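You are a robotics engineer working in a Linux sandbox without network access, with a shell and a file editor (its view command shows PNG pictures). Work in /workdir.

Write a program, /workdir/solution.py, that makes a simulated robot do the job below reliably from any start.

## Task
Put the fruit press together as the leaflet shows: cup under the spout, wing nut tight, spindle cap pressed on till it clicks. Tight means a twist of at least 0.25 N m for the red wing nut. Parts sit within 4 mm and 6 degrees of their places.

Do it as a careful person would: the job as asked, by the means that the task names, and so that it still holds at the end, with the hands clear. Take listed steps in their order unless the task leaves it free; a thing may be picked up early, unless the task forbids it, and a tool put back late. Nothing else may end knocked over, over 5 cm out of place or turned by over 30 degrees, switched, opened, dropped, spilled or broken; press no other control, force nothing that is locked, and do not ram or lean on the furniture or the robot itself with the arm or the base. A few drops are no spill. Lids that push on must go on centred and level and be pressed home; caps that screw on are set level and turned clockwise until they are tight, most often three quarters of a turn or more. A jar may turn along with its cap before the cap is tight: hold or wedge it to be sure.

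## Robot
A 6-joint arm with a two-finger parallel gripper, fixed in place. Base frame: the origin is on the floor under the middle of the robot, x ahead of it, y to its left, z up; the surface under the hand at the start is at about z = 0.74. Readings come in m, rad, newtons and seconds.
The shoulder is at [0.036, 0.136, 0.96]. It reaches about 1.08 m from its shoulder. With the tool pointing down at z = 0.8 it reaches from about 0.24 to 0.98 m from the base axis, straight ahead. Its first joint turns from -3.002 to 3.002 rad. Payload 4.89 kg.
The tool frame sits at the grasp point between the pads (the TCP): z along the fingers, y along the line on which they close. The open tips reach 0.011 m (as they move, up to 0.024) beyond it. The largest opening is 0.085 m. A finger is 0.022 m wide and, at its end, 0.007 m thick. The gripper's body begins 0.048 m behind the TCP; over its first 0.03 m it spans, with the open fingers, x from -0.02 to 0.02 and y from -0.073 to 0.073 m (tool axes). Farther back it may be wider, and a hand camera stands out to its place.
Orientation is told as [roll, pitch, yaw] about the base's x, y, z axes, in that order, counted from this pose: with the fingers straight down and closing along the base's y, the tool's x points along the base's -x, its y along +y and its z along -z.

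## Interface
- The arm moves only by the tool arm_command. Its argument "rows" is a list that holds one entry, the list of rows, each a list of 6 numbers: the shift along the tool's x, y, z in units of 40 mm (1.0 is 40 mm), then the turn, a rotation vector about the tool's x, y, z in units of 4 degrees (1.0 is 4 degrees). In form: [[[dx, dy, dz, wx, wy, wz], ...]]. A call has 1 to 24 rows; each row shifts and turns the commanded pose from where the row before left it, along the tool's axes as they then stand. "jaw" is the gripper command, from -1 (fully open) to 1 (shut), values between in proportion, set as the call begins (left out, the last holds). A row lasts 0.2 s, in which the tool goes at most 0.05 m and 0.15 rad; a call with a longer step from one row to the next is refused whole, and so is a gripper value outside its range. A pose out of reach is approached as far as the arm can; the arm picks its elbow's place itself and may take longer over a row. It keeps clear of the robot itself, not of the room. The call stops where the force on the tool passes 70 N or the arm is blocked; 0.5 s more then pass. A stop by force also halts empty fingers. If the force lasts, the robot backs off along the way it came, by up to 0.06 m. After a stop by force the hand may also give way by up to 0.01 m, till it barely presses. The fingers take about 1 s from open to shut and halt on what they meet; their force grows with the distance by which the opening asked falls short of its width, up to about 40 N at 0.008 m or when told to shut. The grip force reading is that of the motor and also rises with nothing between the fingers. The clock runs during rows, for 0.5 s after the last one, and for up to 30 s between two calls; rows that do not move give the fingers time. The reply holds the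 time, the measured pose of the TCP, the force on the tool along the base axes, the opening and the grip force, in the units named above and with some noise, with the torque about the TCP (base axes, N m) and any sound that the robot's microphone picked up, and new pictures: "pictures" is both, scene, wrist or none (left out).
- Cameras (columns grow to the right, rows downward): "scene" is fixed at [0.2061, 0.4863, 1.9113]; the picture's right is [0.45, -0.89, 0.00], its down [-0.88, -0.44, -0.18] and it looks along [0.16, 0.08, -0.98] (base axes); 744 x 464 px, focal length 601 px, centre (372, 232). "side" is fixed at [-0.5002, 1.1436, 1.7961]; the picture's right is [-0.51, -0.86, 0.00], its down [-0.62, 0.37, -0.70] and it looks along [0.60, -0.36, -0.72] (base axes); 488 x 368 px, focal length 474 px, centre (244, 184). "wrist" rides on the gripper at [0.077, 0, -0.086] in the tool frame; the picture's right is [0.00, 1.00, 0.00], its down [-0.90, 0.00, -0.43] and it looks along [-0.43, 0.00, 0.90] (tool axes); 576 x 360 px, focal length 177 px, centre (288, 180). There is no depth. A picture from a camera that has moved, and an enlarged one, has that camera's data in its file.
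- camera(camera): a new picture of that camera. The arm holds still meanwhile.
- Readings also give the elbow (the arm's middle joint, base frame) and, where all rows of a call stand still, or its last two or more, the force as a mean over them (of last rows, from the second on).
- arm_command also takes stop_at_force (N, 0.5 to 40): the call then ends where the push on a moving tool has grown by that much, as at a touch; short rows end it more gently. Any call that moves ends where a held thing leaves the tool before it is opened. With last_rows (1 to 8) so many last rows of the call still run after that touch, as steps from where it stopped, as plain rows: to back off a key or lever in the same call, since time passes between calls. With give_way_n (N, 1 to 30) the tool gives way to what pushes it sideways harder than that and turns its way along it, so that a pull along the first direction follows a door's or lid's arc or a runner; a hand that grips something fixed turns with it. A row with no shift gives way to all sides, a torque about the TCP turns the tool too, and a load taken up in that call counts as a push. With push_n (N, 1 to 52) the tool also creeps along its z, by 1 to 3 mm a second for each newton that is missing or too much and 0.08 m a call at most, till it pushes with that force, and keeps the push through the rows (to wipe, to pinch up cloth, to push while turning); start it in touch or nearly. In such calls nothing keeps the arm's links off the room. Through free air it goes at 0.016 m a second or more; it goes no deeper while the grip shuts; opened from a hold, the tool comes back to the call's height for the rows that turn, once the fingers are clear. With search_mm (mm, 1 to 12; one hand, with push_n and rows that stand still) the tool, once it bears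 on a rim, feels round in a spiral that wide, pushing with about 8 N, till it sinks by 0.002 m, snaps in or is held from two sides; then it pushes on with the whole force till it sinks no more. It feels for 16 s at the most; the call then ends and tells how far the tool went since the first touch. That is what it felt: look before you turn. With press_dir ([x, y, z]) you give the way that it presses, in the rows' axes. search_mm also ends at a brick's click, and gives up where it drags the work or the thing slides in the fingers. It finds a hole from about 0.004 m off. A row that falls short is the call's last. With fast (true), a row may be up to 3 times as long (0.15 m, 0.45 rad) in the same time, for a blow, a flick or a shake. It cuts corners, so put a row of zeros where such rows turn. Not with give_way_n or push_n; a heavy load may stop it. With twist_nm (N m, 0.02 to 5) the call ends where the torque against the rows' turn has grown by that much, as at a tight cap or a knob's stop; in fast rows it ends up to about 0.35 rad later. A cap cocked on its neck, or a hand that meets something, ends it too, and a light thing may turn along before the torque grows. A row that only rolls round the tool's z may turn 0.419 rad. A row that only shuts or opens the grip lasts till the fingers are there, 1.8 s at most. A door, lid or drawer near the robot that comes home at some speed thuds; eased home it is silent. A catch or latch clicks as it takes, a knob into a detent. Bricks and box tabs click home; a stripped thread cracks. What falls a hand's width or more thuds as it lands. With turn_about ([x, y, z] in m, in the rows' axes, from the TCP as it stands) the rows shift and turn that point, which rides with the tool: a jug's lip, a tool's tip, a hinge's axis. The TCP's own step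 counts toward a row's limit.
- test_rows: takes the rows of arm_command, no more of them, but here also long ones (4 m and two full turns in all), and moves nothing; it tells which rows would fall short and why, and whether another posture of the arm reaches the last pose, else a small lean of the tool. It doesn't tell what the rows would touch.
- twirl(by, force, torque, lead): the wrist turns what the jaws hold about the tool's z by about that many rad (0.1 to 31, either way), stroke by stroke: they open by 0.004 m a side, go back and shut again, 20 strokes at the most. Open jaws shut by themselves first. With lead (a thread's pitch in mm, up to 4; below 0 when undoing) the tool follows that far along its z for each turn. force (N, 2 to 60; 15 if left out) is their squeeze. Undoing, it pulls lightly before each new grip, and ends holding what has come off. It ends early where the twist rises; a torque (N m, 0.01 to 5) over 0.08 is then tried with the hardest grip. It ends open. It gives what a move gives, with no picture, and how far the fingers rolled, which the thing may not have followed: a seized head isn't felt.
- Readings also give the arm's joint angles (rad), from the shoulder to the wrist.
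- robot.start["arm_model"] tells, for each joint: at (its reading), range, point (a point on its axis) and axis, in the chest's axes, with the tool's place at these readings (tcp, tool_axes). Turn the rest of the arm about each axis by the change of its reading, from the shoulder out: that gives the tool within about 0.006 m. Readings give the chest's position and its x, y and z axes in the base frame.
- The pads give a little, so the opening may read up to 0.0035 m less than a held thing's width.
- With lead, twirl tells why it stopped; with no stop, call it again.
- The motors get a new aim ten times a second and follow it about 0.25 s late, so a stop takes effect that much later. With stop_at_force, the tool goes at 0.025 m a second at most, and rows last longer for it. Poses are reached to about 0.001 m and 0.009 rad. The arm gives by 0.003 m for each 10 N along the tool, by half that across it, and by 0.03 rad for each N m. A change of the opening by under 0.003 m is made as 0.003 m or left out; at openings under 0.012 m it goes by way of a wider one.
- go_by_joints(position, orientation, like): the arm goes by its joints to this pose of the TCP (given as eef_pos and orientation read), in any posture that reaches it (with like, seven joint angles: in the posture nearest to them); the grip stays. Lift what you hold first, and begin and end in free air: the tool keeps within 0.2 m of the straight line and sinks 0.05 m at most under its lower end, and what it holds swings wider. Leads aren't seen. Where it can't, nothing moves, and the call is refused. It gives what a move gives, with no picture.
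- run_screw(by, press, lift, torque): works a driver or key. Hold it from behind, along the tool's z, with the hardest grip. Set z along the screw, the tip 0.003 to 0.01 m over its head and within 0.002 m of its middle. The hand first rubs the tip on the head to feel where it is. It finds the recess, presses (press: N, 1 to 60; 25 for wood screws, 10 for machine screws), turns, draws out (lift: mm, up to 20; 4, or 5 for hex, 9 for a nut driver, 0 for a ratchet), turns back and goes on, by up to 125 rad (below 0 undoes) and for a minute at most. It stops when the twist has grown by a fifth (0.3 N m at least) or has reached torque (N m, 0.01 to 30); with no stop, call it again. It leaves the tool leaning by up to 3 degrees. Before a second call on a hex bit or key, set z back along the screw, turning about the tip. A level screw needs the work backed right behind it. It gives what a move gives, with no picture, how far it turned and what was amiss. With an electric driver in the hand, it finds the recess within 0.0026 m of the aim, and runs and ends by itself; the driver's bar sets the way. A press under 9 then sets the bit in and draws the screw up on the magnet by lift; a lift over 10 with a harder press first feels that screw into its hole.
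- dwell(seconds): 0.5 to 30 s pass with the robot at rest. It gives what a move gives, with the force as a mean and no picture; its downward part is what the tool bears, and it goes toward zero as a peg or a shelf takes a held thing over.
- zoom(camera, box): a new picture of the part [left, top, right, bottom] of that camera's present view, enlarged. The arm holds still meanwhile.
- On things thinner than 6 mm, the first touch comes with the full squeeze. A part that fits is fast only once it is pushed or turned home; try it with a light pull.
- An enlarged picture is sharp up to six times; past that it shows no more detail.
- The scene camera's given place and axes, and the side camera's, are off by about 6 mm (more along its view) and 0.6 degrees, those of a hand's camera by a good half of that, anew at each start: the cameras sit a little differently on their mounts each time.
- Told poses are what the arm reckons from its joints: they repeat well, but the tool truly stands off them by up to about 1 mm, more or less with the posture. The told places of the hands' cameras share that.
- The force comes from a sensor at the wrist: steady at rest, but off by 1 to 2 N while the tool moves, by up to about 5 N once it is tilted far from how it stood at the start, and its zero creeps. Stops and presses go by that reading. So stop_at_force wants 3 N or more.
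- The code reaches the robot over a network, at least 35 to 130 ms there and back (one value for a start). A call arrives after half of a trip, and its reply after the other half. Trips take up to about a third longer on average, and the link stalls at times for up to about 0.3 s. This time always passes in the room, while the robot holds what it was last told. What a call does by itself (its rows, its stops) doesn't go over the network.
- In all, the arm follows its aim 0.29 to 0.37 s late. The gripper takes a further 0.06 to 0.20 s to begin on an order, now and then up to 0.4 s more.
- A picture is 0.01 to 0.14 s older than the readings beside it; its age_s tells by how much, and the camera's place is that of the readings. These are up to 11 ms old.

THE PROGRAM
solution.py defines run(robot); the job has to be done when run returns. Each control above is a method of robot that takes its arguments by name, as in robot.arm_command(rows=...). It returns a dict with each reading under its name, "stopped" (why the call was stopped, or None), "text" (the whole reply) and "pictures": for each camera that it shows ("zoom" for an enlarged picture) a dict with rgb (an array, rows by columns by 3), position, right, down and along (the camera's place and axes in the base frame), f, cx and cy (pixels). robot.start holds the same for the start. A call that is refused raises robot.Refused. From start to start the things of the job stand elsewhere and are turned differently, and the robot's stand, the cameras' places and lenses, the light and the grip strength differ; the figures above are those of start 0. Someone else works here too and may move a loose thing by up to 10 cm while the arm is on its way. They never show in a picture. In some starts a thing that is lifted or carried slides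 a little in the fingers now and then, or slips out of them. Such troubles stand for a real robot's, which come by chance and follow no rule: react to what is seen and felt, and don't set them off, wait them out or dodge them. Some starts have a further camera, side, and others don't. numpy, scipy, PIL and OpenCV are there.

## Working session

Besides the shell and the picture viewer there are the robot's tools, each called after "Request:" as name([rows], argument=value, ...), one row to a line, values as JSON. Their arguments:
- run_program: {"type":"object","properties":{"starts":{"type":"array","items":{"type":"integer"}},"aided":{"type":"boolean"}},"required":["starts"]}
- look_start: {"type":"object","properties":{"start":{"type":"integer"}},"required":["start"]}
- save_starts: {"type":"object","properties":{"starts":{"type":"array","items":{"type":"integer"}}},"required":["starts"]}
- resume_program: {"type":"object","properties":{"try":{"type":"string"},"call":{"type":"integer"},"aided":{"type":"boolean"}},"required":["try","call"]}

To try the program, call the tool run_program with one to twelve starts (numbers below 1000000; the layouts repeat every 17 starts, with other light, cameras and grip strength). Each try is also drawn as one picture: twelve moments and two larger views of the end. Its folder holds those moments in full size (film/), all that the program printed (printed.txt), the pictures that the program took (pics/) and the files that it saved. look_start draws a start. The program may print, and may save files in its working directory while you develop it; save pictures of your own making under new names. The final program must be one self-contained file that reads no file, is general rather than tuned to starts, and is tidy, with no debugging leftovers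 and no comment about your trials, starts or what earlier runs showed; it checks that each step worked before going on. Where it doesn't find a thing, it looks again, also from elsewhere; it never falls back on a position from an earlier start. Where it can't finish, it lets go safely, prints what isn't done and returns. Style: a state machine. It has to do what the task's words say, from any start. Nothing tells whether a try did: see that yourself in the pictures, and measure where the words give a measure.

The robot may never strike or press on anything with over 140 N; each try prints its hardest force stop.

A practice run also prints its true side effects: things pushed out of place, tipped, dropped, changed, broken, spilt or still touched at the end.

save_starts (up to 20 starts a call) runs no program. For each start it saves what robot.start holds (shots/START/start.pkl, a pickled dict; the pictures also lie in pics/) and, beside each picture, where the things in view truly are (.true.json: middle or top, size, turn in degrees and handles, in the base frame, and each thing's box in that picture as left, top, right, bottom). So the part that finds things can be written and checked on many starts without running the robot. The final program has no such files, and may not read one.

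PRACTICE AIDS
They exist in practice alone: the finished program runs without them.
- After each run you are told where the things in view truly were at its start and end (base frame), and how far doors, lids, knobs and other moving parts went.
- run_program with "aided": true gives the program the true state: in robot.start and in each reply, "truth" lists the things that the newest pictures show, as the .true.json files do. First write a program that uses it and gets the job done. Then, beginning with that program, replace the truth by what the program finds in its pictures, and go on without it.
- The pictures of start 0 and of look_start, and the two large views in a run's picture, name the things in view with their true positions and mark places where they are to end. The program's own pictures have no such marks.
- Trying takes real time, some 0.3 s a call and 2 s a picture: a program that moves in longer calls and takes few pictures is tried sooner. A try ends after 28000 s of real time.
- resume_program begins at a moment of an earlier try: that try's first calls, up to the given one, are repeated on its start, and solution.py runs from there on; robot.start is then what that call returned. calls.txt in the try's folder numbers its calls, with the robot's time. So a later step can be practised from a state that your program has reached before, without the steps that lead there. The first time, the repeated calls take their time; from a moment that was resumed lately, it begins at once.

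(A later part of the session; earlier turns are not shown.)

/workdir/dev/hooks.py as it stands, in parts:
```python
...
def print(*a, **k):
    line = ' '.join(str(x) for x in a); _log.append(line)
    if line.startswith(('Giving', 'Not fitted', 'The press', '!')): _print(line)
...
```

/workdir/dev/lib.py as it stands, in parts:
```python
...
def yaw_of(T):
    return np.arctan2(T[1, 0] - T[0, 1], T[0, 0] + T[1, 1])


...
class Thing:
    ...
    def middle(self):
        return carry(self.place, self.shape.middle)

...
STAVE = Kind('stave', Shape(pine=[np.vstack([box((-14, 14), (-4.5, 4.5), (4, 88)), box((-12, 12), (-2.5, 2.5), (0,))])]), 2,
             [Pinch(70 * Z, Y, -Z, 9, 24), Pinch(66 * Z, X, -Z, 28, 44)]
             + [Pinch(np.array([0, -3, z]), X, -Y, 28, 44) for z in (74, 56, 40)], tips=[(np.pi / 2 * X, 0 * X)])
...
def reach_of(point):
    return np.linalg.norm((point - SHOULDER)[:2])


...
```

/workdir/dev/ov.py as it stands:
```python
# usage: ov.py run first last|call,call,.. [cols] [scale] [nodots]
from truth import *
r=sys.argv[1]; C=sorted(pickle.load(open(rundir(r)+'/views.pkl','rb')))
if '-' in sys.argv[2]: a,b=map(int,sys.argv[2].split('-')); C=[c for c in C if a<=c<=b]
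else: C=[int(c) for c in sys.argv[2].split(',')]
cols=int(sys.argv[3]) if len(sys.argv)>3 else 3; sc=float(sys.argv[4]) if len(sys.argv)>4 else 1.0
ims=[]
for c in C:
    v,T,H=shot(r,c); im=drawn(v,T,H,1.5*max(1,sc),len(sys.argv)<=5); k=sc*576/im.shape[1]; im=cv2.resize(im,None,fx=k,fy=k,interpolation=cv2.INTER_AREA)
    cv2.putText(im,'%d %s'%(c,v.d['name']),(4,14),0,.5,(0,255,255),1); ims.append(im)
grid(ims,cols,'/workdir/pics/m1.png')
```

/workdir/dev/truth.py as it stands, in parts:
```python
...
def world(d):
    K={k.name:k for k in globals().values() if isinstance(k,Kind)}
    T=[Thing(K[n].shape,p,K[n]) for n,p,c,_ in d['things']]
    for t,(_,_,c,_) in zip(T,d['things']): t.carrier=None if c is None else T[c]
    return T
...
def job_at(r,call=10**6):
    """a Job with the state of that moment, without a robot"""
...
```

```bash
cd /workdir/dev && python3 ov.py 049_start160 426-458 3 0.9; cp ../pics/m1.png ../pics/m2.png; python3 ov.py 049_start166 360-385 3 0.9; python3 - <<'E'
from truth import *
j=job_at('049_start166',385)
for t in j.world.things:
    if t.kind is not STAVE: print(t.kind.name,t.middle.round(0),np.degrees(yaw_of(t.place)).round(0),round(reach_of(t.middle)))
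E
```

```text
stand [452. 661. 845.] 46.0 768
rack [736. 420. 754.] -46.0 796
leaflet [674. 843. 869.] 59.0 1043
plate [548. 355. 751.] -0.0 603
wing nut [318. 454. 753.] -35.0 523
block [496. 268. 759.] -30.0 512
block [752. 148. 759.] 61.0 708
cap [622. 578. 747.] 0.0 806
cup [509. 720. 782.] 16.0 848
pan [436. 643. 831.] 47.0 745
cage [423. 631. 857.] 11.0 728
board [442. 650. 845.] 47.0 754
board [970. 715. 761.] 66.0 1158
```

View /workdir/pics/m2.png

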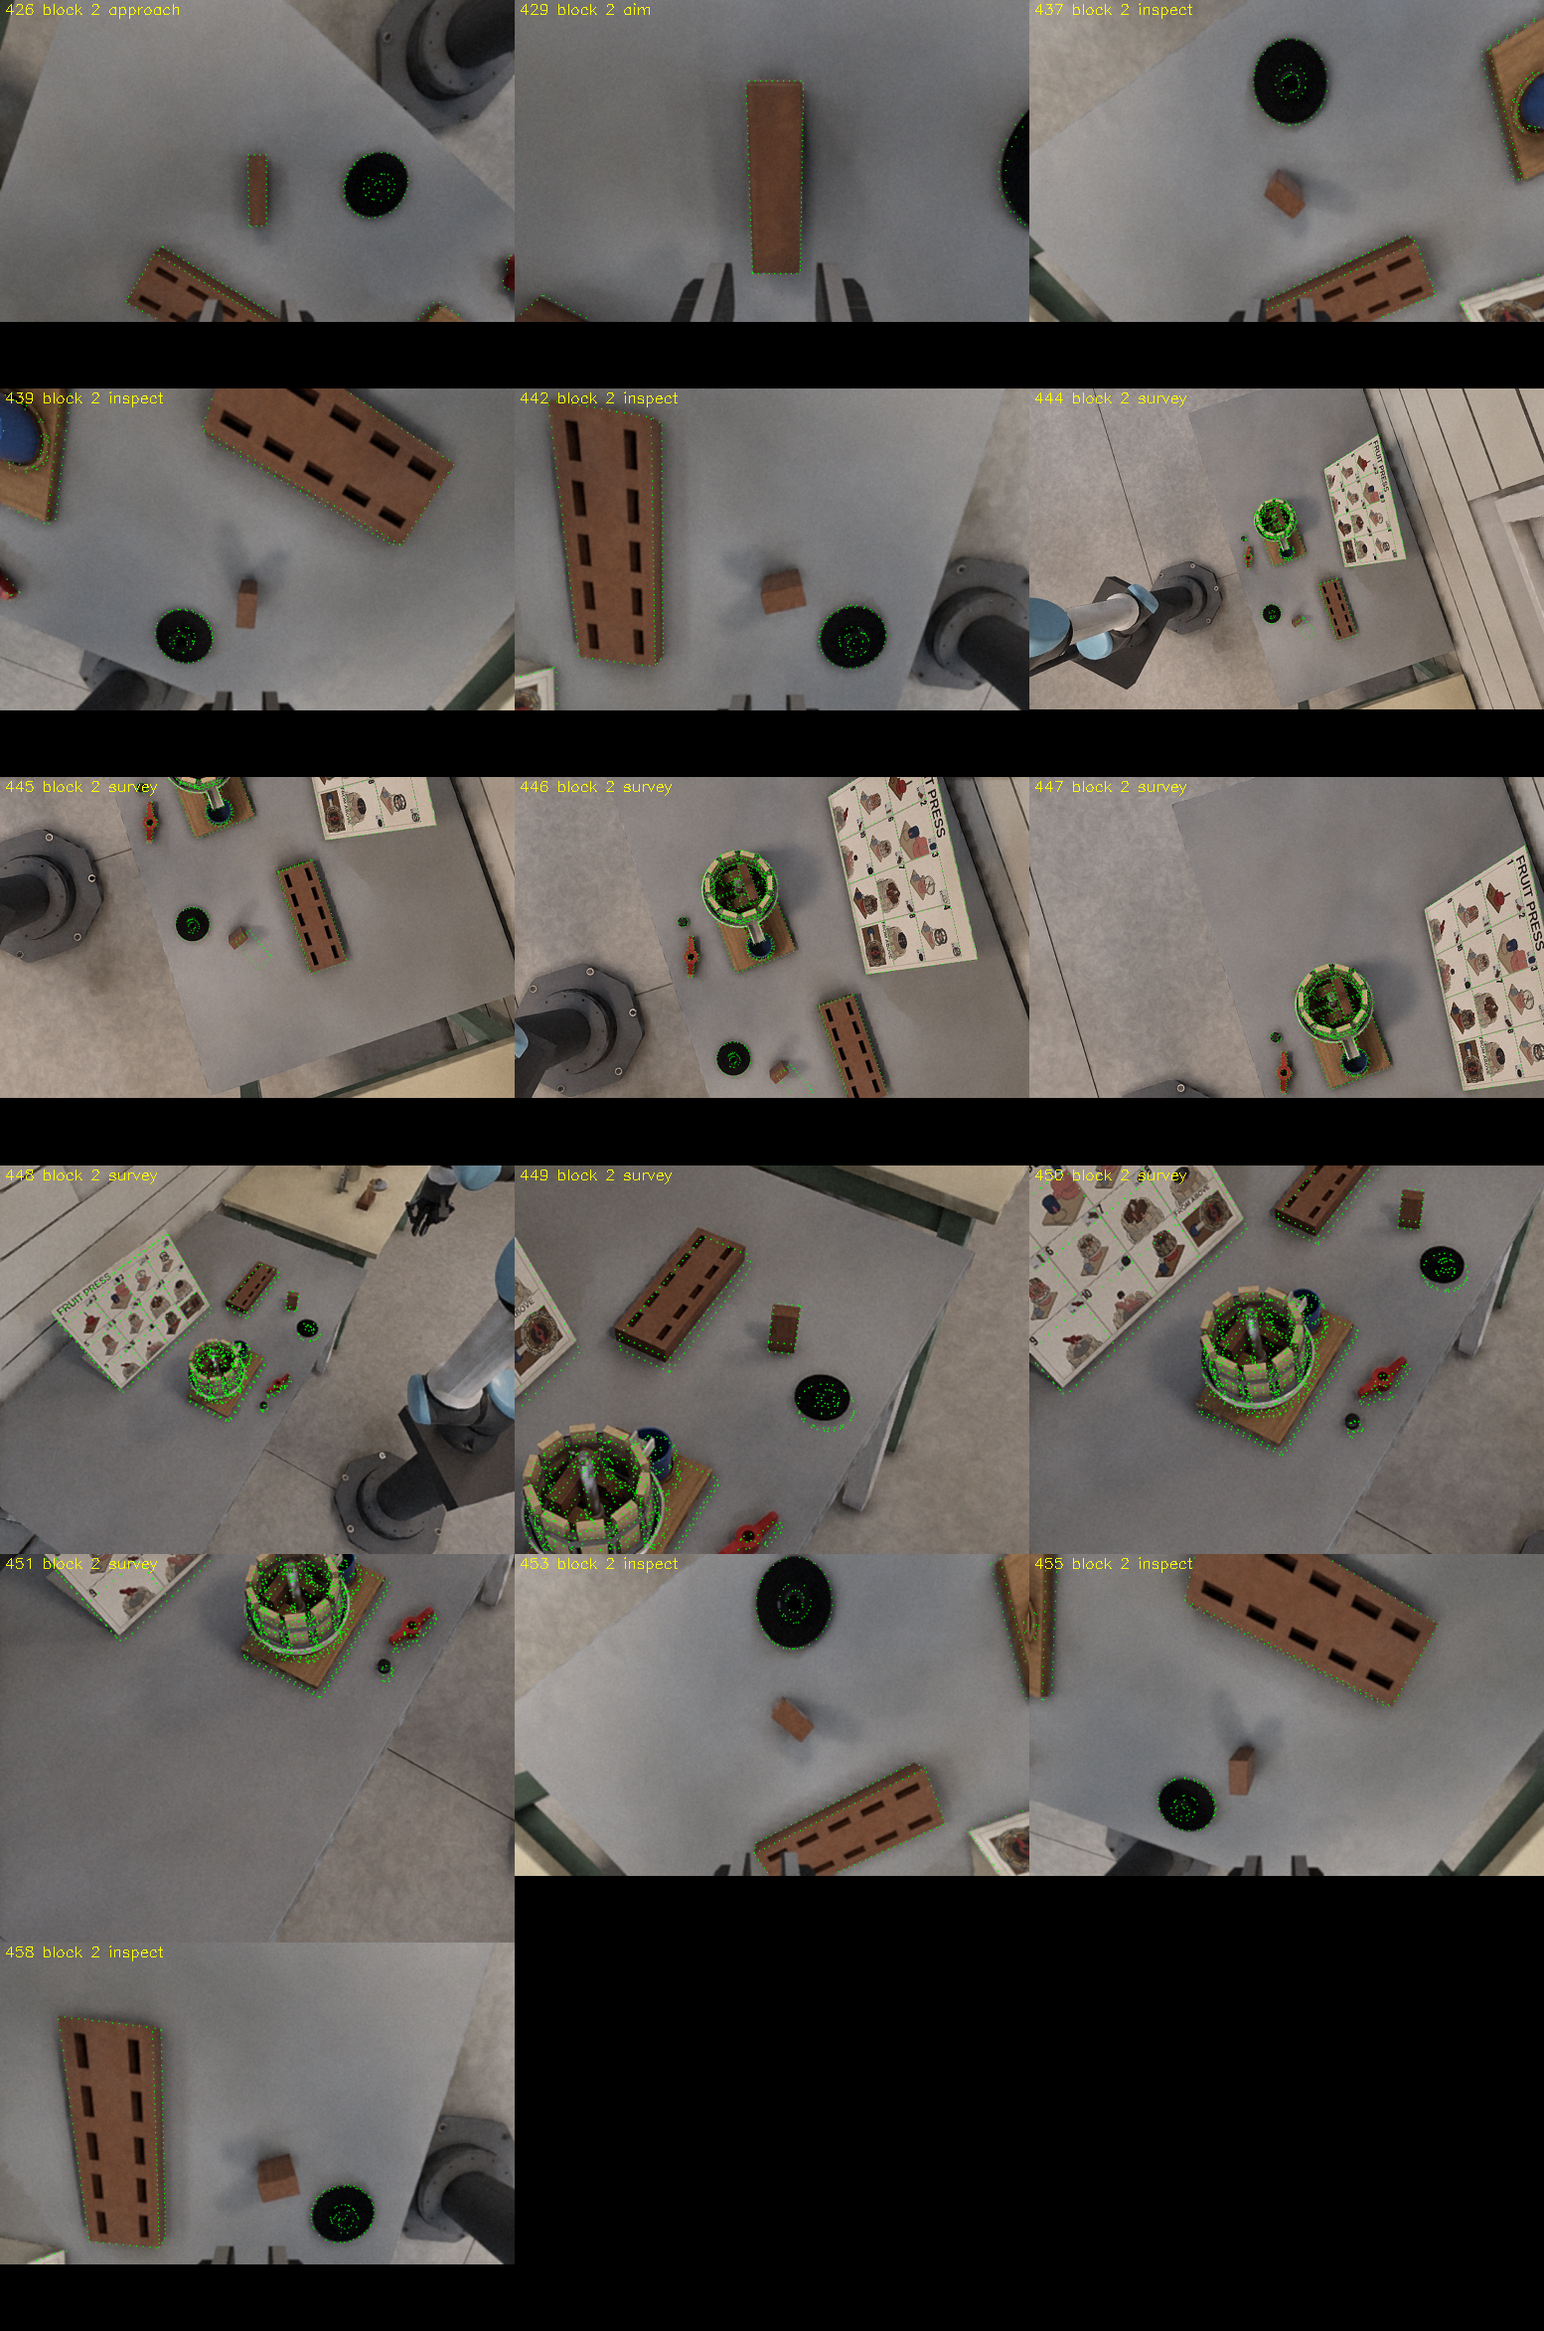

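View /workdir/pics/m1.png

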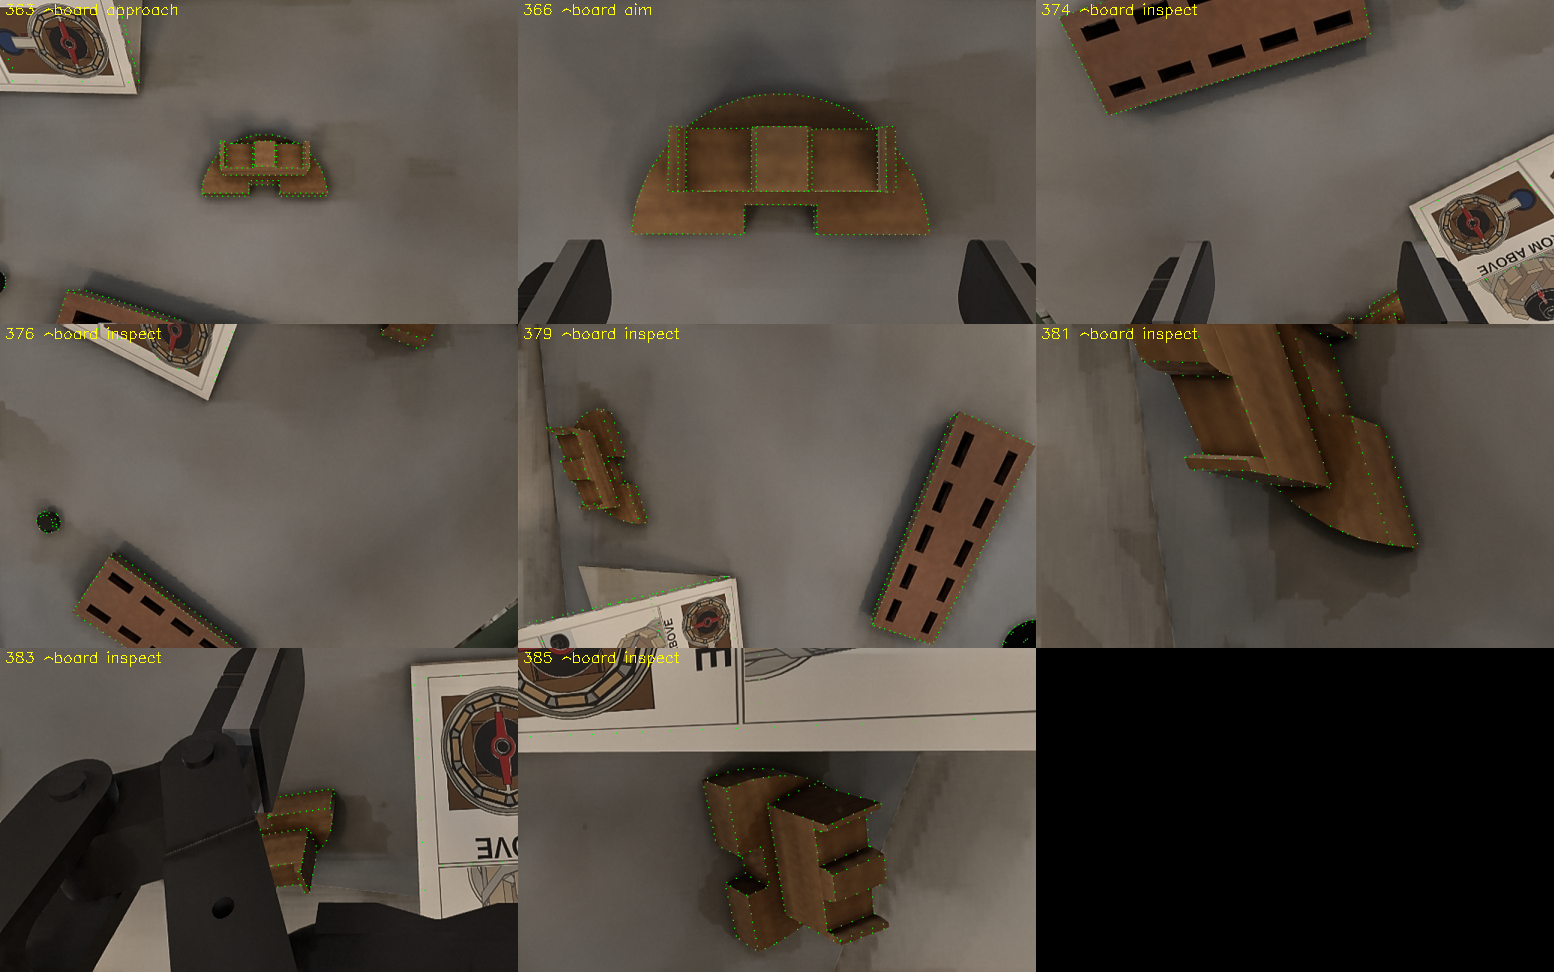

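```bash
cd /workdir && python3 - <<'E'
import glob,re
n=0
for f in sorted(glob.glob('runs/*/log.txt')):
    L=open(f).read().split('\n')
    if not L[0].strip().startswith('SURVEY') and 'SURVEY #0' not in L[0]: continue
    if any('dropped' in l for l in L): continue
    n+=1
    for i,l in enumerate(L):
        if 'left the tool' in l:
            nxt=[x for x in L[i+1:i+30] if not x.startswith('   ')]
            z=re.search(r'z(-?[\d.]+)',l).group(1)
            ins=next((x for x in nxt[:6] if 'INSPECT' in x or 'RETRIEVE' in x and 'd' in x.split('cpu')[1][4:]),'')
            d=re.findall(r' d(?:%s)\[([^\]]*)\]'%nxt[0].split()[0].lstrip('^~'),ins)
            print(f[5:-8],nxt[0].split('#')[0],'z',z,d[:1],'FAIL' if any('Not fitted' in x for x in L) else '')
print(n,'runs')
E
```

```text
012_start12 board 1 GRASP  z 77.1 [] 
012_start14 board 1 GRASP  z 66.2 [] 
012_start14 board 1 GRASP  z 74.0 [] 
013_start12 pan INSERT  z 214.8 ['-0.2 -0.6 0.9 | -0.3 -0.1 -0.3'] 
013_start4 wing nut RELEASE  z 225.5 [] 
016_start15 pan CARRY  z 200.7 [] 
016_start6 cup CARRY  z 269.6 [] 
016_start9 cage CARRY  z 229.8 [] 
017_start9 cup CARRY  z 211.2 [] FAIL
017_start9 board 1 CARRY  z 306.9 [] FAIL
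018_start40 board 1 CARRY  z 278.0 [] FAIL
018_start41 board 1 CARRY  z 307.1 [] FAIL
018_start41 board 1 CARRY  z 282.5 [] FAIL
018_start41 board 1 CARRY  z 297.0 [] FAIL
019_start102 pan INSERT  z 168.5 ['-0.4 -1.4 7.0 | -1.4 5.5 -0.3'] FAIL
019_start104 block 2 GRASP  z 67.1 [] 
019_start104 block 2 CARRY  z 282.8 [] 
019_start108 cup CARRY  z 221.1 [] 
024_start111 ^board CARRY  z 277.3 [] 
024_start111 wing nut CARRY  z 188.3 [] 
024_start113 block 2 GRASP  z 66.3 [] 
024_start114 board 1 INSERT  z 215.3 [] 
024_start116 block 2 CARRY  z 282.6 [] 
026_start124 board 2 INSERT  z 264.4 [] FAIL
028_start137 pan CARRY  z 218.3 [] FAIL
028_start138 ^board CARRY  z 260.7 [] FAIL
028_start140 ^board CARRY  z 277.6 [] 
028_start142 ^board CARRY  z 252.2 [] FAIL
034_start127 block 1 CARRY  z 202.3 ['3.7 3.3 -0.0 | -0.0 -0.0 -3.8'] 
034_start129 cage GRASP  z 101.9 ['-0.4 -0.5 -0.0 | -0.0 0.0 -35.5'] 
034_start129 cage CARRY  z 321.5 ['15.7 2.2 -0.0 | 0.0 0.0 5.9'] 
034_start129 ^board CARRY  z 252.8 ['-21.7 0.7 -0.0 | 0.0 -0.0 -11.9'] 
034_start130 plate CARRY  z 253.4 ['5.0 93.0 -0.0 | -0.0 0.0 0.5'] 
034_start131 ^board CARRY  z 252.9 ['-3.1 15.7 -0.0 | -0.0 -0.0 -25.6'] 
034_start137 ~cap CARRY  z 245.9 ['-77.0 121.2 0.0 | -0.0 -0.0 0.4'] FAIL
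034_start139 ^board CARRY  z 285.5 ['-1.0 -1.0 0.0 | -0.0 0.0 -0.2'] 
044_start156 board 1 SHOVE  z 203.7 [] FAIL
044_start156 board 1 CARRY  z 245.2 [] FAIL
044_start163 ^board CARRY  z 251.6 ['-36.4 33.4 4.8 | -4.9 -119.1 -2.9'] 
049_start160 block 2 CARRY  z 282.4 [] FAIL
049_start164 cap CARRY  z 275.2 ['6.9 -102.6 31.9 | 67.9 166.7 0.5'] 
049_start166 ^board CARRY  z 273.6 ['192.8 -1.2 0.0 | -0.0 0.0 5.8'] FAIL
89 runs
```

```bash
cd /workdir; ls; ls src dev; wc -l src/*.py; cat dev/build.sh
```

```text
__pycache__
dev
mont.py
pics
runs
shots
solution.py
src
start0
dev:
_e.py
_resume.py
_t.py
_t2.py
b1.py
b10.py
b2.py
b3.py
b4.py
b5.py
b6.py
b7.py
b8.py
b9.py
build.sh
c1.py
c2.py
c3.py
c4.py
c5.py
c6.py
c7.py
cg.py
cg2.py
cg3.py
col.py
d1.py
d2.py
d3.py
d4.py
dA.pkl
dB.pkl
dB2.pkl
drop.py
e1.py
e2.py
e3.py
ed.py
ends.py
explib.py
f1.py
f2.py
final_041.txt
fitlib.py
g1.py
h1.py
h2.py
h3.py
h4.py
h5.py
h6.py
h7.py
hooks.py
k1.py
k2.py
k3.py
lf.py
lf2.py
lg.sh
lib.py
meas.py
mk25.py
mm.py
models.py
ms.py
ov.py
p1.py
p2.py
p3.py
pn.py
resume.py
sc.py
sim.py
sm.py
st.py
survey0.py
t2.py
tri.py
truth.py
x_bdrop.py
x_blk.py
x_brk.py
x_gw.py
x_mid.py
x_nut.py
x_short.py
x_stand.py

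src:
00_head.py
10_geometry.py
20_models.py
30_robot_model.py
40_vision.py
50_planning.py
60_arm.py
65_world.py
70_job.py
    13 src/00_head.py
   232 src/10_geometry.py
   145 src/20_models.py
    65 src/30_robot_model.py
   430 src/40_vision.py
   113 src/50_planning.py
   143 src/60_arm.py
   138 src/65_world.py
   742 src/70_job.py
  2021 total
#!/bin/bash
# usage: dev/build.sh [extra dev files...]  -> solution.py (and dev/lib.py without the extras)
cd /workdir
python3 - "$@" <<'P'
import sys,glob
parts=[open(f).read().strip('\n') for f in sorted(glob.glob('src/*.py'))]
lib='\n\n\n'.join(parts)+'\n'
open('dev/lib.py','w').write(lib)
open('solution.py','w').write(lib+''.join('\n\n'+open(f).read() for f in sys.argv[1:]))
P
python3 -m py_compile solution.py
```

```bash
cd /workdir; cat src/00_head.py src/10_geometry.py src/20_models.py
```

```text
"""Assembles the fruit press as its leaflet shows. Lengths are in mm, angles in rad, poses are 4x4 matrices."""
import contextlib
import copy
import functools
import itertools
from collections import Counter, namedtuple
from typing import NamedTuple

import cv2
import numpy as np
from scipy.spatial import ConvexHull
from scipy.spatial.distance import cdist
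from scipy.spatial.transform import Rotation
# ---------------------------------------------------------------- geometry

X, Y, Z = np.eye(3)


def unit(v):
    return np.asarray(v, float) / np.linalg.norm(v)


def wrap(angle, period=2 * np.pi):
    return (angle + period / 2) % period - period / 2


def heading(angle):
    return np.array([np.cos(angle), np.sin(angle), 0.0])


def pose(shift=(0, 0, 0), turn=(0, 0, 0)):
    """A 4x4 pose from a shift and a rotation vector."""
    T = np.eye(4)
    T[:3, :3] = cv2.Rodrigues(np.asarray(turn, float))[0]
    T[:3, 3] = shift
    return T


def flat(x, y, z, yaw=0.0):
    return pose((x, y, z), (0, 0, yaw))


def frame(origin, y_axis, z_axis):
    T = np.eye(4)
    T[:3, :3] = np.c_[np.cross(y_axis, z_axis), y_axis, z_axis]
    T[:3, 3] = origin
    return T


inverse = np.linalg.inv


def carry(T, points):
    return np.asarray(points, float) @ T[:3, :3].T + T[:3, 3]


def shifted(T, by):
    return pose(by) @ T


def turned(T, turn, about):
    """T turned by a rotation vector of the outer frame about a point of that frame."""
    return pose(about, turn) @ pose(-np.asarray(about, float)) @ T


def turn_of(T):
    return Rotation.from_matrix(T[:3, :3]).as_rotvec()


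def yaw_of(T):
    return np.arctan2(T[1, 0] - T[0, 1], T[0, 0] + T[1, 1])


def tilt_of(T):
    return np.arccos(np.clip(T[2, 2], -1, 1))


def gap(A, B):
    """Distance and angle between two poses."""
    return np.linalg.norm(A[:3, 3] - B[:3, 3]), np.linalg.norm(turn_of(inverse(A) @ B))


def between(A, B, share):
    T = A @ pose(turn=share * turn_of(inverse(A) @ B))
    T[:3, 3] = A[:3, 3] + share * (B[:3, 3] - A[:3, 3])
    return T


def box(xs, ys, zs):
    return np.array(list(itertools.product(xs, ys, zs)), float)


def prism(outline, zs):
    return np.array([(x, y, z) for x, y in outline for z in zs], float)


def lathe(profile, sides=24, angles=None):
    """Corners of a convex solid of revolution, from (radius, height) pairs."""
    angles = np.arange(sides) * 2 * np.pi / sides if angles is None else angles
    widen = 1 + (angles[1] - angles[0]) ** 2 / 12
    return np.array([(r * widen * np.cos(a), r * widen * np.sin(a), z) for r, z in profile for a in angles])


def tube(profile, sides=16, skip=0.0):
    """A hollow solid of revolution as convex wedges, open over +-skip about its x axis."""
    cuts = np.linspace(skip, 2 * np.pi - skip, sides + 1)
    return [lathe(profile, angles=cuts[i:i + 2]) for i in range(sides)]


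def around(solids, count):
    return [carry(flat(0, 0, 0, 2 * np.pi * i / count), s) for i in range(count) for s in solids]


class Shape:
    """A rigid thing as a union of convex solids, each with the name of its colour. A `screen` has no edges."""

    def __init__(self, **solids):
        self.solids = [np.asarray(s, float) for group in solids.values() for s in group]
        self.colours = np.array([name for name, group in solids.items() for _ in group])
        self.planes, ends, normals, first = [], [], [], 0
        for corners, colour in zip(self.solids, self.colours):
            hull = ConvexHull(corners)
            _, unique = np.unique(np.round(hull.equations, 4), axis=0, return_index=True)
            self.planes.append(hull.equations[unique])
            face = hull.equations[:, :3]
            for i, neighbours in enumerate(hull.neighbors if colour != 'screen' else ()):
                for k, j in enumerate(neighbours):
                    if j > i and face[i] @ face[j] < 0.9999:
                        ends.append(first + np.delete(hull.simplices[i], k))
                        normals.append((face[i], face[j]))
            first += len(corners)
        self.corners = np.vstack(self.solids)
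        self.edge_ends, self.edge_normals = np.array(ends), np.array(normals)
        self.centres = np.array([(s.min(0) + s.max(0)) / 2 for s in self.solids])
        self.halves = np.array([np.ptp(s, axis=0) / 2 for s in self.solids])
        self.radii = np.array([np.linalg.norm(s - c, axis=1).max() for s, c in zip(self.solids, self.centres)])
        self.middle = (self.corners.min(0) + self.corners.max(0)) / 2
        self.radius = np.linalg.norm(self.corners - self.middle, axis=1).max()

    def skeleton(self):
        """Points along the edges, a few mm apart."""
        points = np.vstack([np.linspace(a, b, int(np.linalg.norm(b - a) / 5) + 2) for a, b in self.corners[self.edge_ends]])
        return points[np.unique(np.round(points / 2.5), axis=0, return_index=True)[1]]

    def with_edges_along(self, line):
        """The shape with only those of its edges that run more or less along a line."""
        spans = np.diff(self.corners[self.edge_ends], axis=1)[:, 0]
        shape, along = copy.copy(self), abs(spans @ line) > 0.3 * np.linalg.norm(spans, axis=1)
        shape.edge_ends, shape.edge_normals = self.edge_ends[along], self.edge_normals[along]
        return shape

    def cast(self, eye, rays):
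        """Distance to the first hit of each unit ray, the normal there and the solid hit (-1: none)."""
        depth, normal, solid = np.full(len(rays), np.inf), np.zeros((len(rays), 3)), np.full(len(rays), -1)
        to = self.centres - eye
        near = (to @ rays.T) ** 2 > ((to ** 2).sum(1) - self.radii ** 2)[:, None]
        for i in np.flatnonzero(near.any(1)):
            k, planes = np.flatnonzero(near[i]), self.planes[i]
            slope = rays[k] @ planes[:, :3].T + 1e-12
            t = -(planes[:, :3] @ eye + planes[:, 3]) / slope
            enters = np.where(slope < 0, t, -np.inf)
            face, t_in = enters.argmax(1), enters.max(1)
            hit = (t_in < np.where(slope > 0, t, np.inf).min(1)) & (t_in > 0) & (t_in < depth[k])
            depth[k[hit]], normal[k[hit]], solid[k[hit]] = t_in[hit], planes[face[hit], :3], i
        return depth, normal, solid

    def distance(self, points, within):
        """A lower bound of each point's distance from the shape, up to `within`; below 0 inside."""
        least = np.full(len(points), float(within))
        near = cdist(self.centres, points) < self.radii[:, None] + within
        for i in np.flatnonzero(near.any(1)):
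            k = near[i]
            from_faces = (points[k] @ self.planes[i][:, :3].T + self.planes[i][:, 3]).max(1)
            from_box = np.linalg.norm(np.maximum(abs(points[k] - self.centres[i]) - self.halves[i], 0), axis=1)
            least[k] = np.minimum(least[k], np.where(from_faces > 0, np.maximum(from_faces, from_box), from_faces))
        return least


class Thing:
    """A shape at a place. It may ride on another thing, and it is fitted to pictures about its pivot.

    Its snags are the tool poses from which the hand has tried in vain to take it."""

    def __init__(self, shape, place, kind=None, carrier=None):
        self.shape, self.place, self.kind, self.carrier = shape, place, kind, carrier
        self.pivot, self.snags = inverse(place) @ pose(self.middle), []

    @property
    def middle(self):
        return carry(self.place, self.shape.middle)

    @property
    def corners(self):
        return carry(self.place, self.shape.corners)

    @property
    def tipped(self):
        return tilt_of(self.place) > 0.9

    @property
    def pinches(self):
        """Those of its kind's pinches that come from above as it lies."""
        return [pinch for pinch in self.kind.pinches if self.place[2, :3] @ pinch.down < -0.65]

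    @property
    def lie(self):
        """Which of its kind's rests is most like the way it lies."""
        return np.argmax([rest[2, :3] @ self.place[2, :3] for rest in self.kind.rests])

    @property
    def astray(self):
        """Whether it has fallen over, or on something that isn't meant to bear it."""
        return not self.carrier and (tilt_of(self.place) > 0.1 or self.place[2, 3] > TABLE + 2.5)

    @property
    def bottom(self):
        """The thing itself, or the one on the table that bears it."""
        return self.carrier.bottom if self.carrier else self

    def at(self, place):
        return Thing(self.shape, place, self.kind)

    def cast(self, eye, rays):
        return self.shape.cast(carry(inverse(self.place), eye), rays @ self.place[:3, :3])

    def distance(self, points, within):
        points = points[np.linalg.norm(points - self.middle, axis=1) < self.shape.radius + within]
        return self.shape.distance(carry(inverse(self.place), points), within).min(initial=within)

    def apart(self, other, within):
        """The room between two things, up to `within`."""
        if np.linalg.norm(self.middle - other.middle) > self.shape.radius + other.shape.radius + within:
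            return within
        return min(a.distance(carry(b.place, b.shape.skeleton), within) for a, b in ((self, other), (other, self)))


def joined(base, riders, screens=()):
    """A thing and those that ride on it, as one. Those among the screens only hide what lies behind them."""
    solids = {}
    for thing in [base] + list(riders):
        for colour, solid in zip(thing.shape.colours, thing.shape.solids):
            name = 'screen' if thing in screens else str(colour)
            solids.setdefault(name, []).append(carry(inverse(base.place) @ thing.place, solid))
    return Thing(Shape(**solids), base.place, base.kind)
# ---------------------------------------------------------------- the parts
# Each part is drawn standing on z = 0. The stand's origin lies under the spindle and its x axis points at the cup.

TABLE = 740.0
THREAD_TOP, SPINDLE_TOP = 198.0, 211.0
STAVE_CIRCLE = 62.0

# A way to take a part: where the pads' lowest point lies, the line on which they close, the way the
# fingers point, the part's width there and the opening with which the hand comes.
Pinch = namedtuple('Pinch', 'tip across down width opening')


class Kind:
    """A sort of part: its shape, in how many turns about z it looks the same (0: in all), its pinches, and by how
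    much the fingers are asked to shut on it.

    Each of its tips is a turn by which it may fall over, and the turn at which the hand then lets go of it again.
    What is left of its tilt there, it loses by itself or in a further move."""

    def __init__(self, name, shape, turns, pinches=(), squeeze=8, tips=()):
        def resting(turn):
            middle, corners = carry(pose(turn=turn), shape.middle), carry(pose(turn=turn), shape.corners)
            return pose((*-middle[:2], TABLE - corners[:, 2].min()), turn)

        self.name, self.shape, self.turns, self.pinches, self.squeeze = name, shape, turns, list(pinches), squeeze
        self.rests, self.rightings = zip(*(map(resting, tip) for tip in [(0 * X, 0 * X), *tips]))


def all_round(pinch, count):
    turns = [flat(0, 0, 0, 2 * np.pi * i / count) for i in range(count)]
    return [Pinch(*(carry(T, v) for v in pinch[:3]), *pinch[3:]) for T in turns]


def spindle():
    return [lathe([(8, 80), (8, THREAD_TOP)]), lathe([(6, THREAD_TOP), (6, SPINDLE_TOP - 1.3), (4.7, SPINDLE_TOP)])]


def stand_shape():
    ring = tube([(27.5, 14), (30.5, 14), (32.2, 19), (29.2, 19)], 24)
    posts = [box((84, 95), (15.1 * s, 20 * s), (80, 97)) for s in (-1, 1)]
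    return Shape(oak=[box((-76, 160), (-72, 72), (0, 14))] + [s + 124 * X for s in ring],
                 red=[lathe([(56, 74), (56, 80)], 40), lathe([(46, 14), (46, 19), (42, 22)], 32),
                      lathe([(20, 22), (20, 74)]), box((40, 95), (-20, 20), (74, 80))] + posts,
                 steel=spindle())


def pan_shape():
    wall = tube([(72.9, 0), (76.1, 0), (81.7, 22), (78.5, 22)], 30, skip=0.165)
    floor = tube([(8.5, 0), (74.6, 0), (74.6, 4), (8.5, 4)], 16)
    boss = tube([(8.5, 4), (12, 4), (12, 16), (8.5, 16)], 16)
    ribs = around([box((-2, 2), (10, 48), (4, 10))], 2)
    spout = [box((74, 118.5), (11 * s, 14 * s), (0, 20)) for s in (-1, 1)] + [box((68, 118.5), (-11, 11), (0, 4))]
    return Shape(white=wall + floor + boss + ribs + spout)


def cage_shape():
    def band(profile):
        return [(r, side * r * np.tan(np.pi / 10), z) for r, z in profile for side in (-1, 1)]

    def hoop(low, top):
        side = np.array([(57, 14.75, low), (67, 14.75, low), (57, 14.75, top - 5), (67, 14.75, top - 5),
                         (55.8, 15.95, top), (68.2, 15.95, top)])
        return [band([(55, low), (57, low), (57, top - 5), (55.8, top), (55, top)]),
                band([(69, low), (67, low), (67, top - 5), (68.2, top), (69, top)]),
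                np.vstack([side, carry(flat(0, 0, 0, np.pi / 5), side * (1, -1, 1))])]

    rod = lathe([(1.8, 14), (1.8, 54)], 8) + 65.7 * heading(np.pi / 10)
    return Shape(iron=around(hoop(0, 14) + hoop(54, 66) + [rod], 10))


def board_shape():
    def arc(first, last, count):
        return [53.3 * heading(a)[:2] for a in np.linspace(first, last, count)]

    notch, end = np.arcsin(13 / 53.3), np.arccos(2.5 / 53.3)
    wing = prism([(2.5, 13)] + arc(notch, end, 9), (0, 14))
    middle = prism([(13, 13), (13, -13)] + arc(-notch, notch, 4), (0, 14))
    ridges = [np.vstack([box((18, 38), foot, (36, 39)), box((18, 38), top, (42,))])
              for foot, top in (((-35, -30.5), (-35, -32)), ((-9.5, 9.5), (-8, 8)), ((30.5, 35), (32, 35)))]
    return Shape(oak=[wing, wing * (1, -1, 1), middle, box((18, 38), (-35, 35), (14, 36))] + ridges)


def nut_shape():
    wing = [(x, side * (7 - (x - 14) * 0.07), z) for side in (-1, 1)
            for x, z in ((14, 2.5), (46, 10), (46, 24), (40, 26), (14, 19))]
    return Shape(red=tube([(8, 0), (16, 0), (16, 20), (8, 20)], 24) + around([wing], 2))


def leaflet_shape():
    """The sheet leans back along +x. Low ridges stand for the lines between its panels, patches for the drawings."""
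    lines = [prism([(0, y - 1), (-0.4, y), (0, y + 1)], (6, 265)) for y in (-102.5, 0, 102.5)]
    lines += [prism([(0, z - 1), (-0.4, z), (0, z + 1)], (-205, 205))[:, (0, 2, 1)] for z in (92, 178, 265)]
    patch = np.vstack([box((0,), (-28, 28), (-20, 20)), -0.5 * X])
    drawings = [patch + (0, y, z) for y in (-154, -51, 51, 154) for z in (33, 120, 206)]
    lean = pose((0, 0, 5), (0, np.pi / 6, 0))
    return Shape(white=[carry(lean, solid) for solid in [box((0, 0.5), (-210, 210), (0, 297))] + lines],
                 ink=[carry(lean, solid) for solid in drawings])


def rim_pinches():
    """The pan's wall has twenty flats, and the pads hold it steady only on the middle of one."""
    lean = np.radians(14.3)
    rim = Pinch(np.array([75.9, 0, 6.5]), heading(0) * np.cos(lean) - Z * np.sin(lean),
                -heading(0) * np.sin(lean) - Z * np.cos(lean), 2.7, 22)
    return all_round(rim, 20)[2:-1]


STAND = Kind('stand', stand_shape(), 1, [Pinch(140 * Z, heading(a), -Z, 14, 40) for a in (-0.4, 0, 0.4)])
SPINDLE_END = Shape(steel=[np.maximum(solid, (-9, -9, THREAD_TOP - 10)) for solid in spindle()])
BUILT_UP = Shape(bulk=[lathe([(90, 75), (90, 110), (77, 180), (50, 222)]), box((70, 160), (-36, 36), (14, 108))])
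LEAFLET = Kind('leaflet', leaflet_shape(), 1)
RACK = Kind('rack', Shape(walnut=[box((-117, 117), (-41.5, 41.5), (0, 28))]), 2)
RACK_SLOTS = [flat(45 * i, 24 * j, 8) for j in (-1, 1) for i in range(-2, 3)]
CUP = Kind('cup', Shape(blue=tube([(22.5, 0), (25, 0), (28, 52), (25.5, 52)], 24) + [lathe([(24, 0), (24, 3)])]), 0,
           all_round(Pinch(30 * Z, Y, -Z, 55, 76), 12)[:6] + [Pinch(np.array([0, -10, 40]), X, -Y, 55, 76)],
           squeeze=4, tips=[(1.513 * X, 0 * X)])
PAN = Kind('pan', pan_shape(), 1, rim_pinches())
CAGE = Kind('cage', cage_shape(), 10, all_round(Pinch(np.array([62, 0, 52.5]), X, -Z, 14, 32), 10))
STAVE = Kind('stave', Shape(pine=[np.vstack([box((-14, 14), (-4.5, 4.5), (4, 88)), box((-12, 12), (-2.5, 2.5), (0,))])]), 2,
             [Pinch(70 * Z, Y, -Z, 9, 24), Pinch(66 * Z, X, -Z, 28, 44)]
             + [Pinch(np.array([0, -3, z]), X, -Y, 28, 44) for z in (74, 56, 40)], tips=[(np.pi / 2 * X, 0 * X)])
BOARD = Kind('board', board_shape(), 1,
             [Pinch(np.array([28, 0, 17]), X, -Z, 20, 42), Pinch(np.array([26, 0, 17]), Y, -Z, 70, 85),
              Pinch(np.array([20.3, 0, 38.9]), Y, unit((-0.873, 0, 0.487)), 70, 85),
              Pinch(np.array([37.5, 0, 36]), Y, unit((0.873, 0, 0.487)), 70, 85)],
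             tips=[(-2.08 * Y, -0.5 * Y), (2.07 * Y, 0.5 * Y)])
BOARD_TOOTH = Pinch(np.array([20.5, 0, 34.3]), Y, unit((-0.05, 0, -1)), 19, 31)
# How a board may lie propped in the basket: on the pan's boss, or with its arc or with one end on the lower hoop.
BOARD_PROPS = ([pose((-1, 3 * s, 17.5), (0.07 * s, 0.32, 0)) for s in (-1, 0, 1)] + [pose((4, 0, -0.7), -0.28 * Y)]
               + [pose((1, 2 * s, 7), 0.13 * s * X) for s in (-1, 1)])
BLOCK = Kind('block', Shape(walnut=[box((-38, 38), (-10, 10), (0, 38))]), 2,
             [Pinch(np.array([23 * s, 0, 18]), Y, unit((-0.08 * s, 0, -1)), 20, 28) for s in (-1, 0, 1)]
             + [Pinch(8 * Z, X, -Z, 76, 85), Pinch(np.array([0, -7, 19]), X, -Y, 76, 85),
                Pinch(np.array([0, -7, 19]), Z, -Y, 38, 54)], tips=[(np.pi / 2 * X, 0 * X)])
PLATE = Kind('plate', Shape(black=tube([(8.7, 0), (38, 0), (38, 6), (8.7, 6)], 24)
                            + tube([(8.7, 6), (15, 6), (15, 22), (8.7, 22)], 24)), 0,
             all_round(Pinch(8.5 * Z, Y, -Z, 30, 50), 12)[:6] + all_round(Pinch(14 * Z, Y, Z, 76, 85), 12)[:6],
             tips=[(np.pi * Y, 1.3 * Y)])
NUT = Kind('wing nut', nut_shape(), 2,
           [Pinch(4 * Z, Y, -Z, 32, 52), Pinch(np.array([0, 2, 10]), Z, -Y, 20, 36), Pinch(10 * Z, Y, Z, 32, 42)],
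           tips=[(np.pi / 2 * X, 0.72 * X), (2.64 * X, 1.3 * Y), (np.pi * X, 1.3 * Y)])
CAP = Kind('cap', Shape(black=[lathe([(11, 0), (11, 12), (8, 15)])]), 0,
           all_round(Pinch(2 * Z, Y, -Z, 22, 42), 12)[:6] + all_round(Pinch(np.array([0, 4, 13]), X, Z, 22, 38), 12)
           + [Pinch(np.array([0, -9, 14.5]), X, -Y, 22, 38), Pinch(np.array([0, -7, 7.5]), Z, -Y, 15, 28)],
           tips=[(np.pi / 2 * X, 0 * X), (np.pi * X, np.pi / 2 * X)])
```

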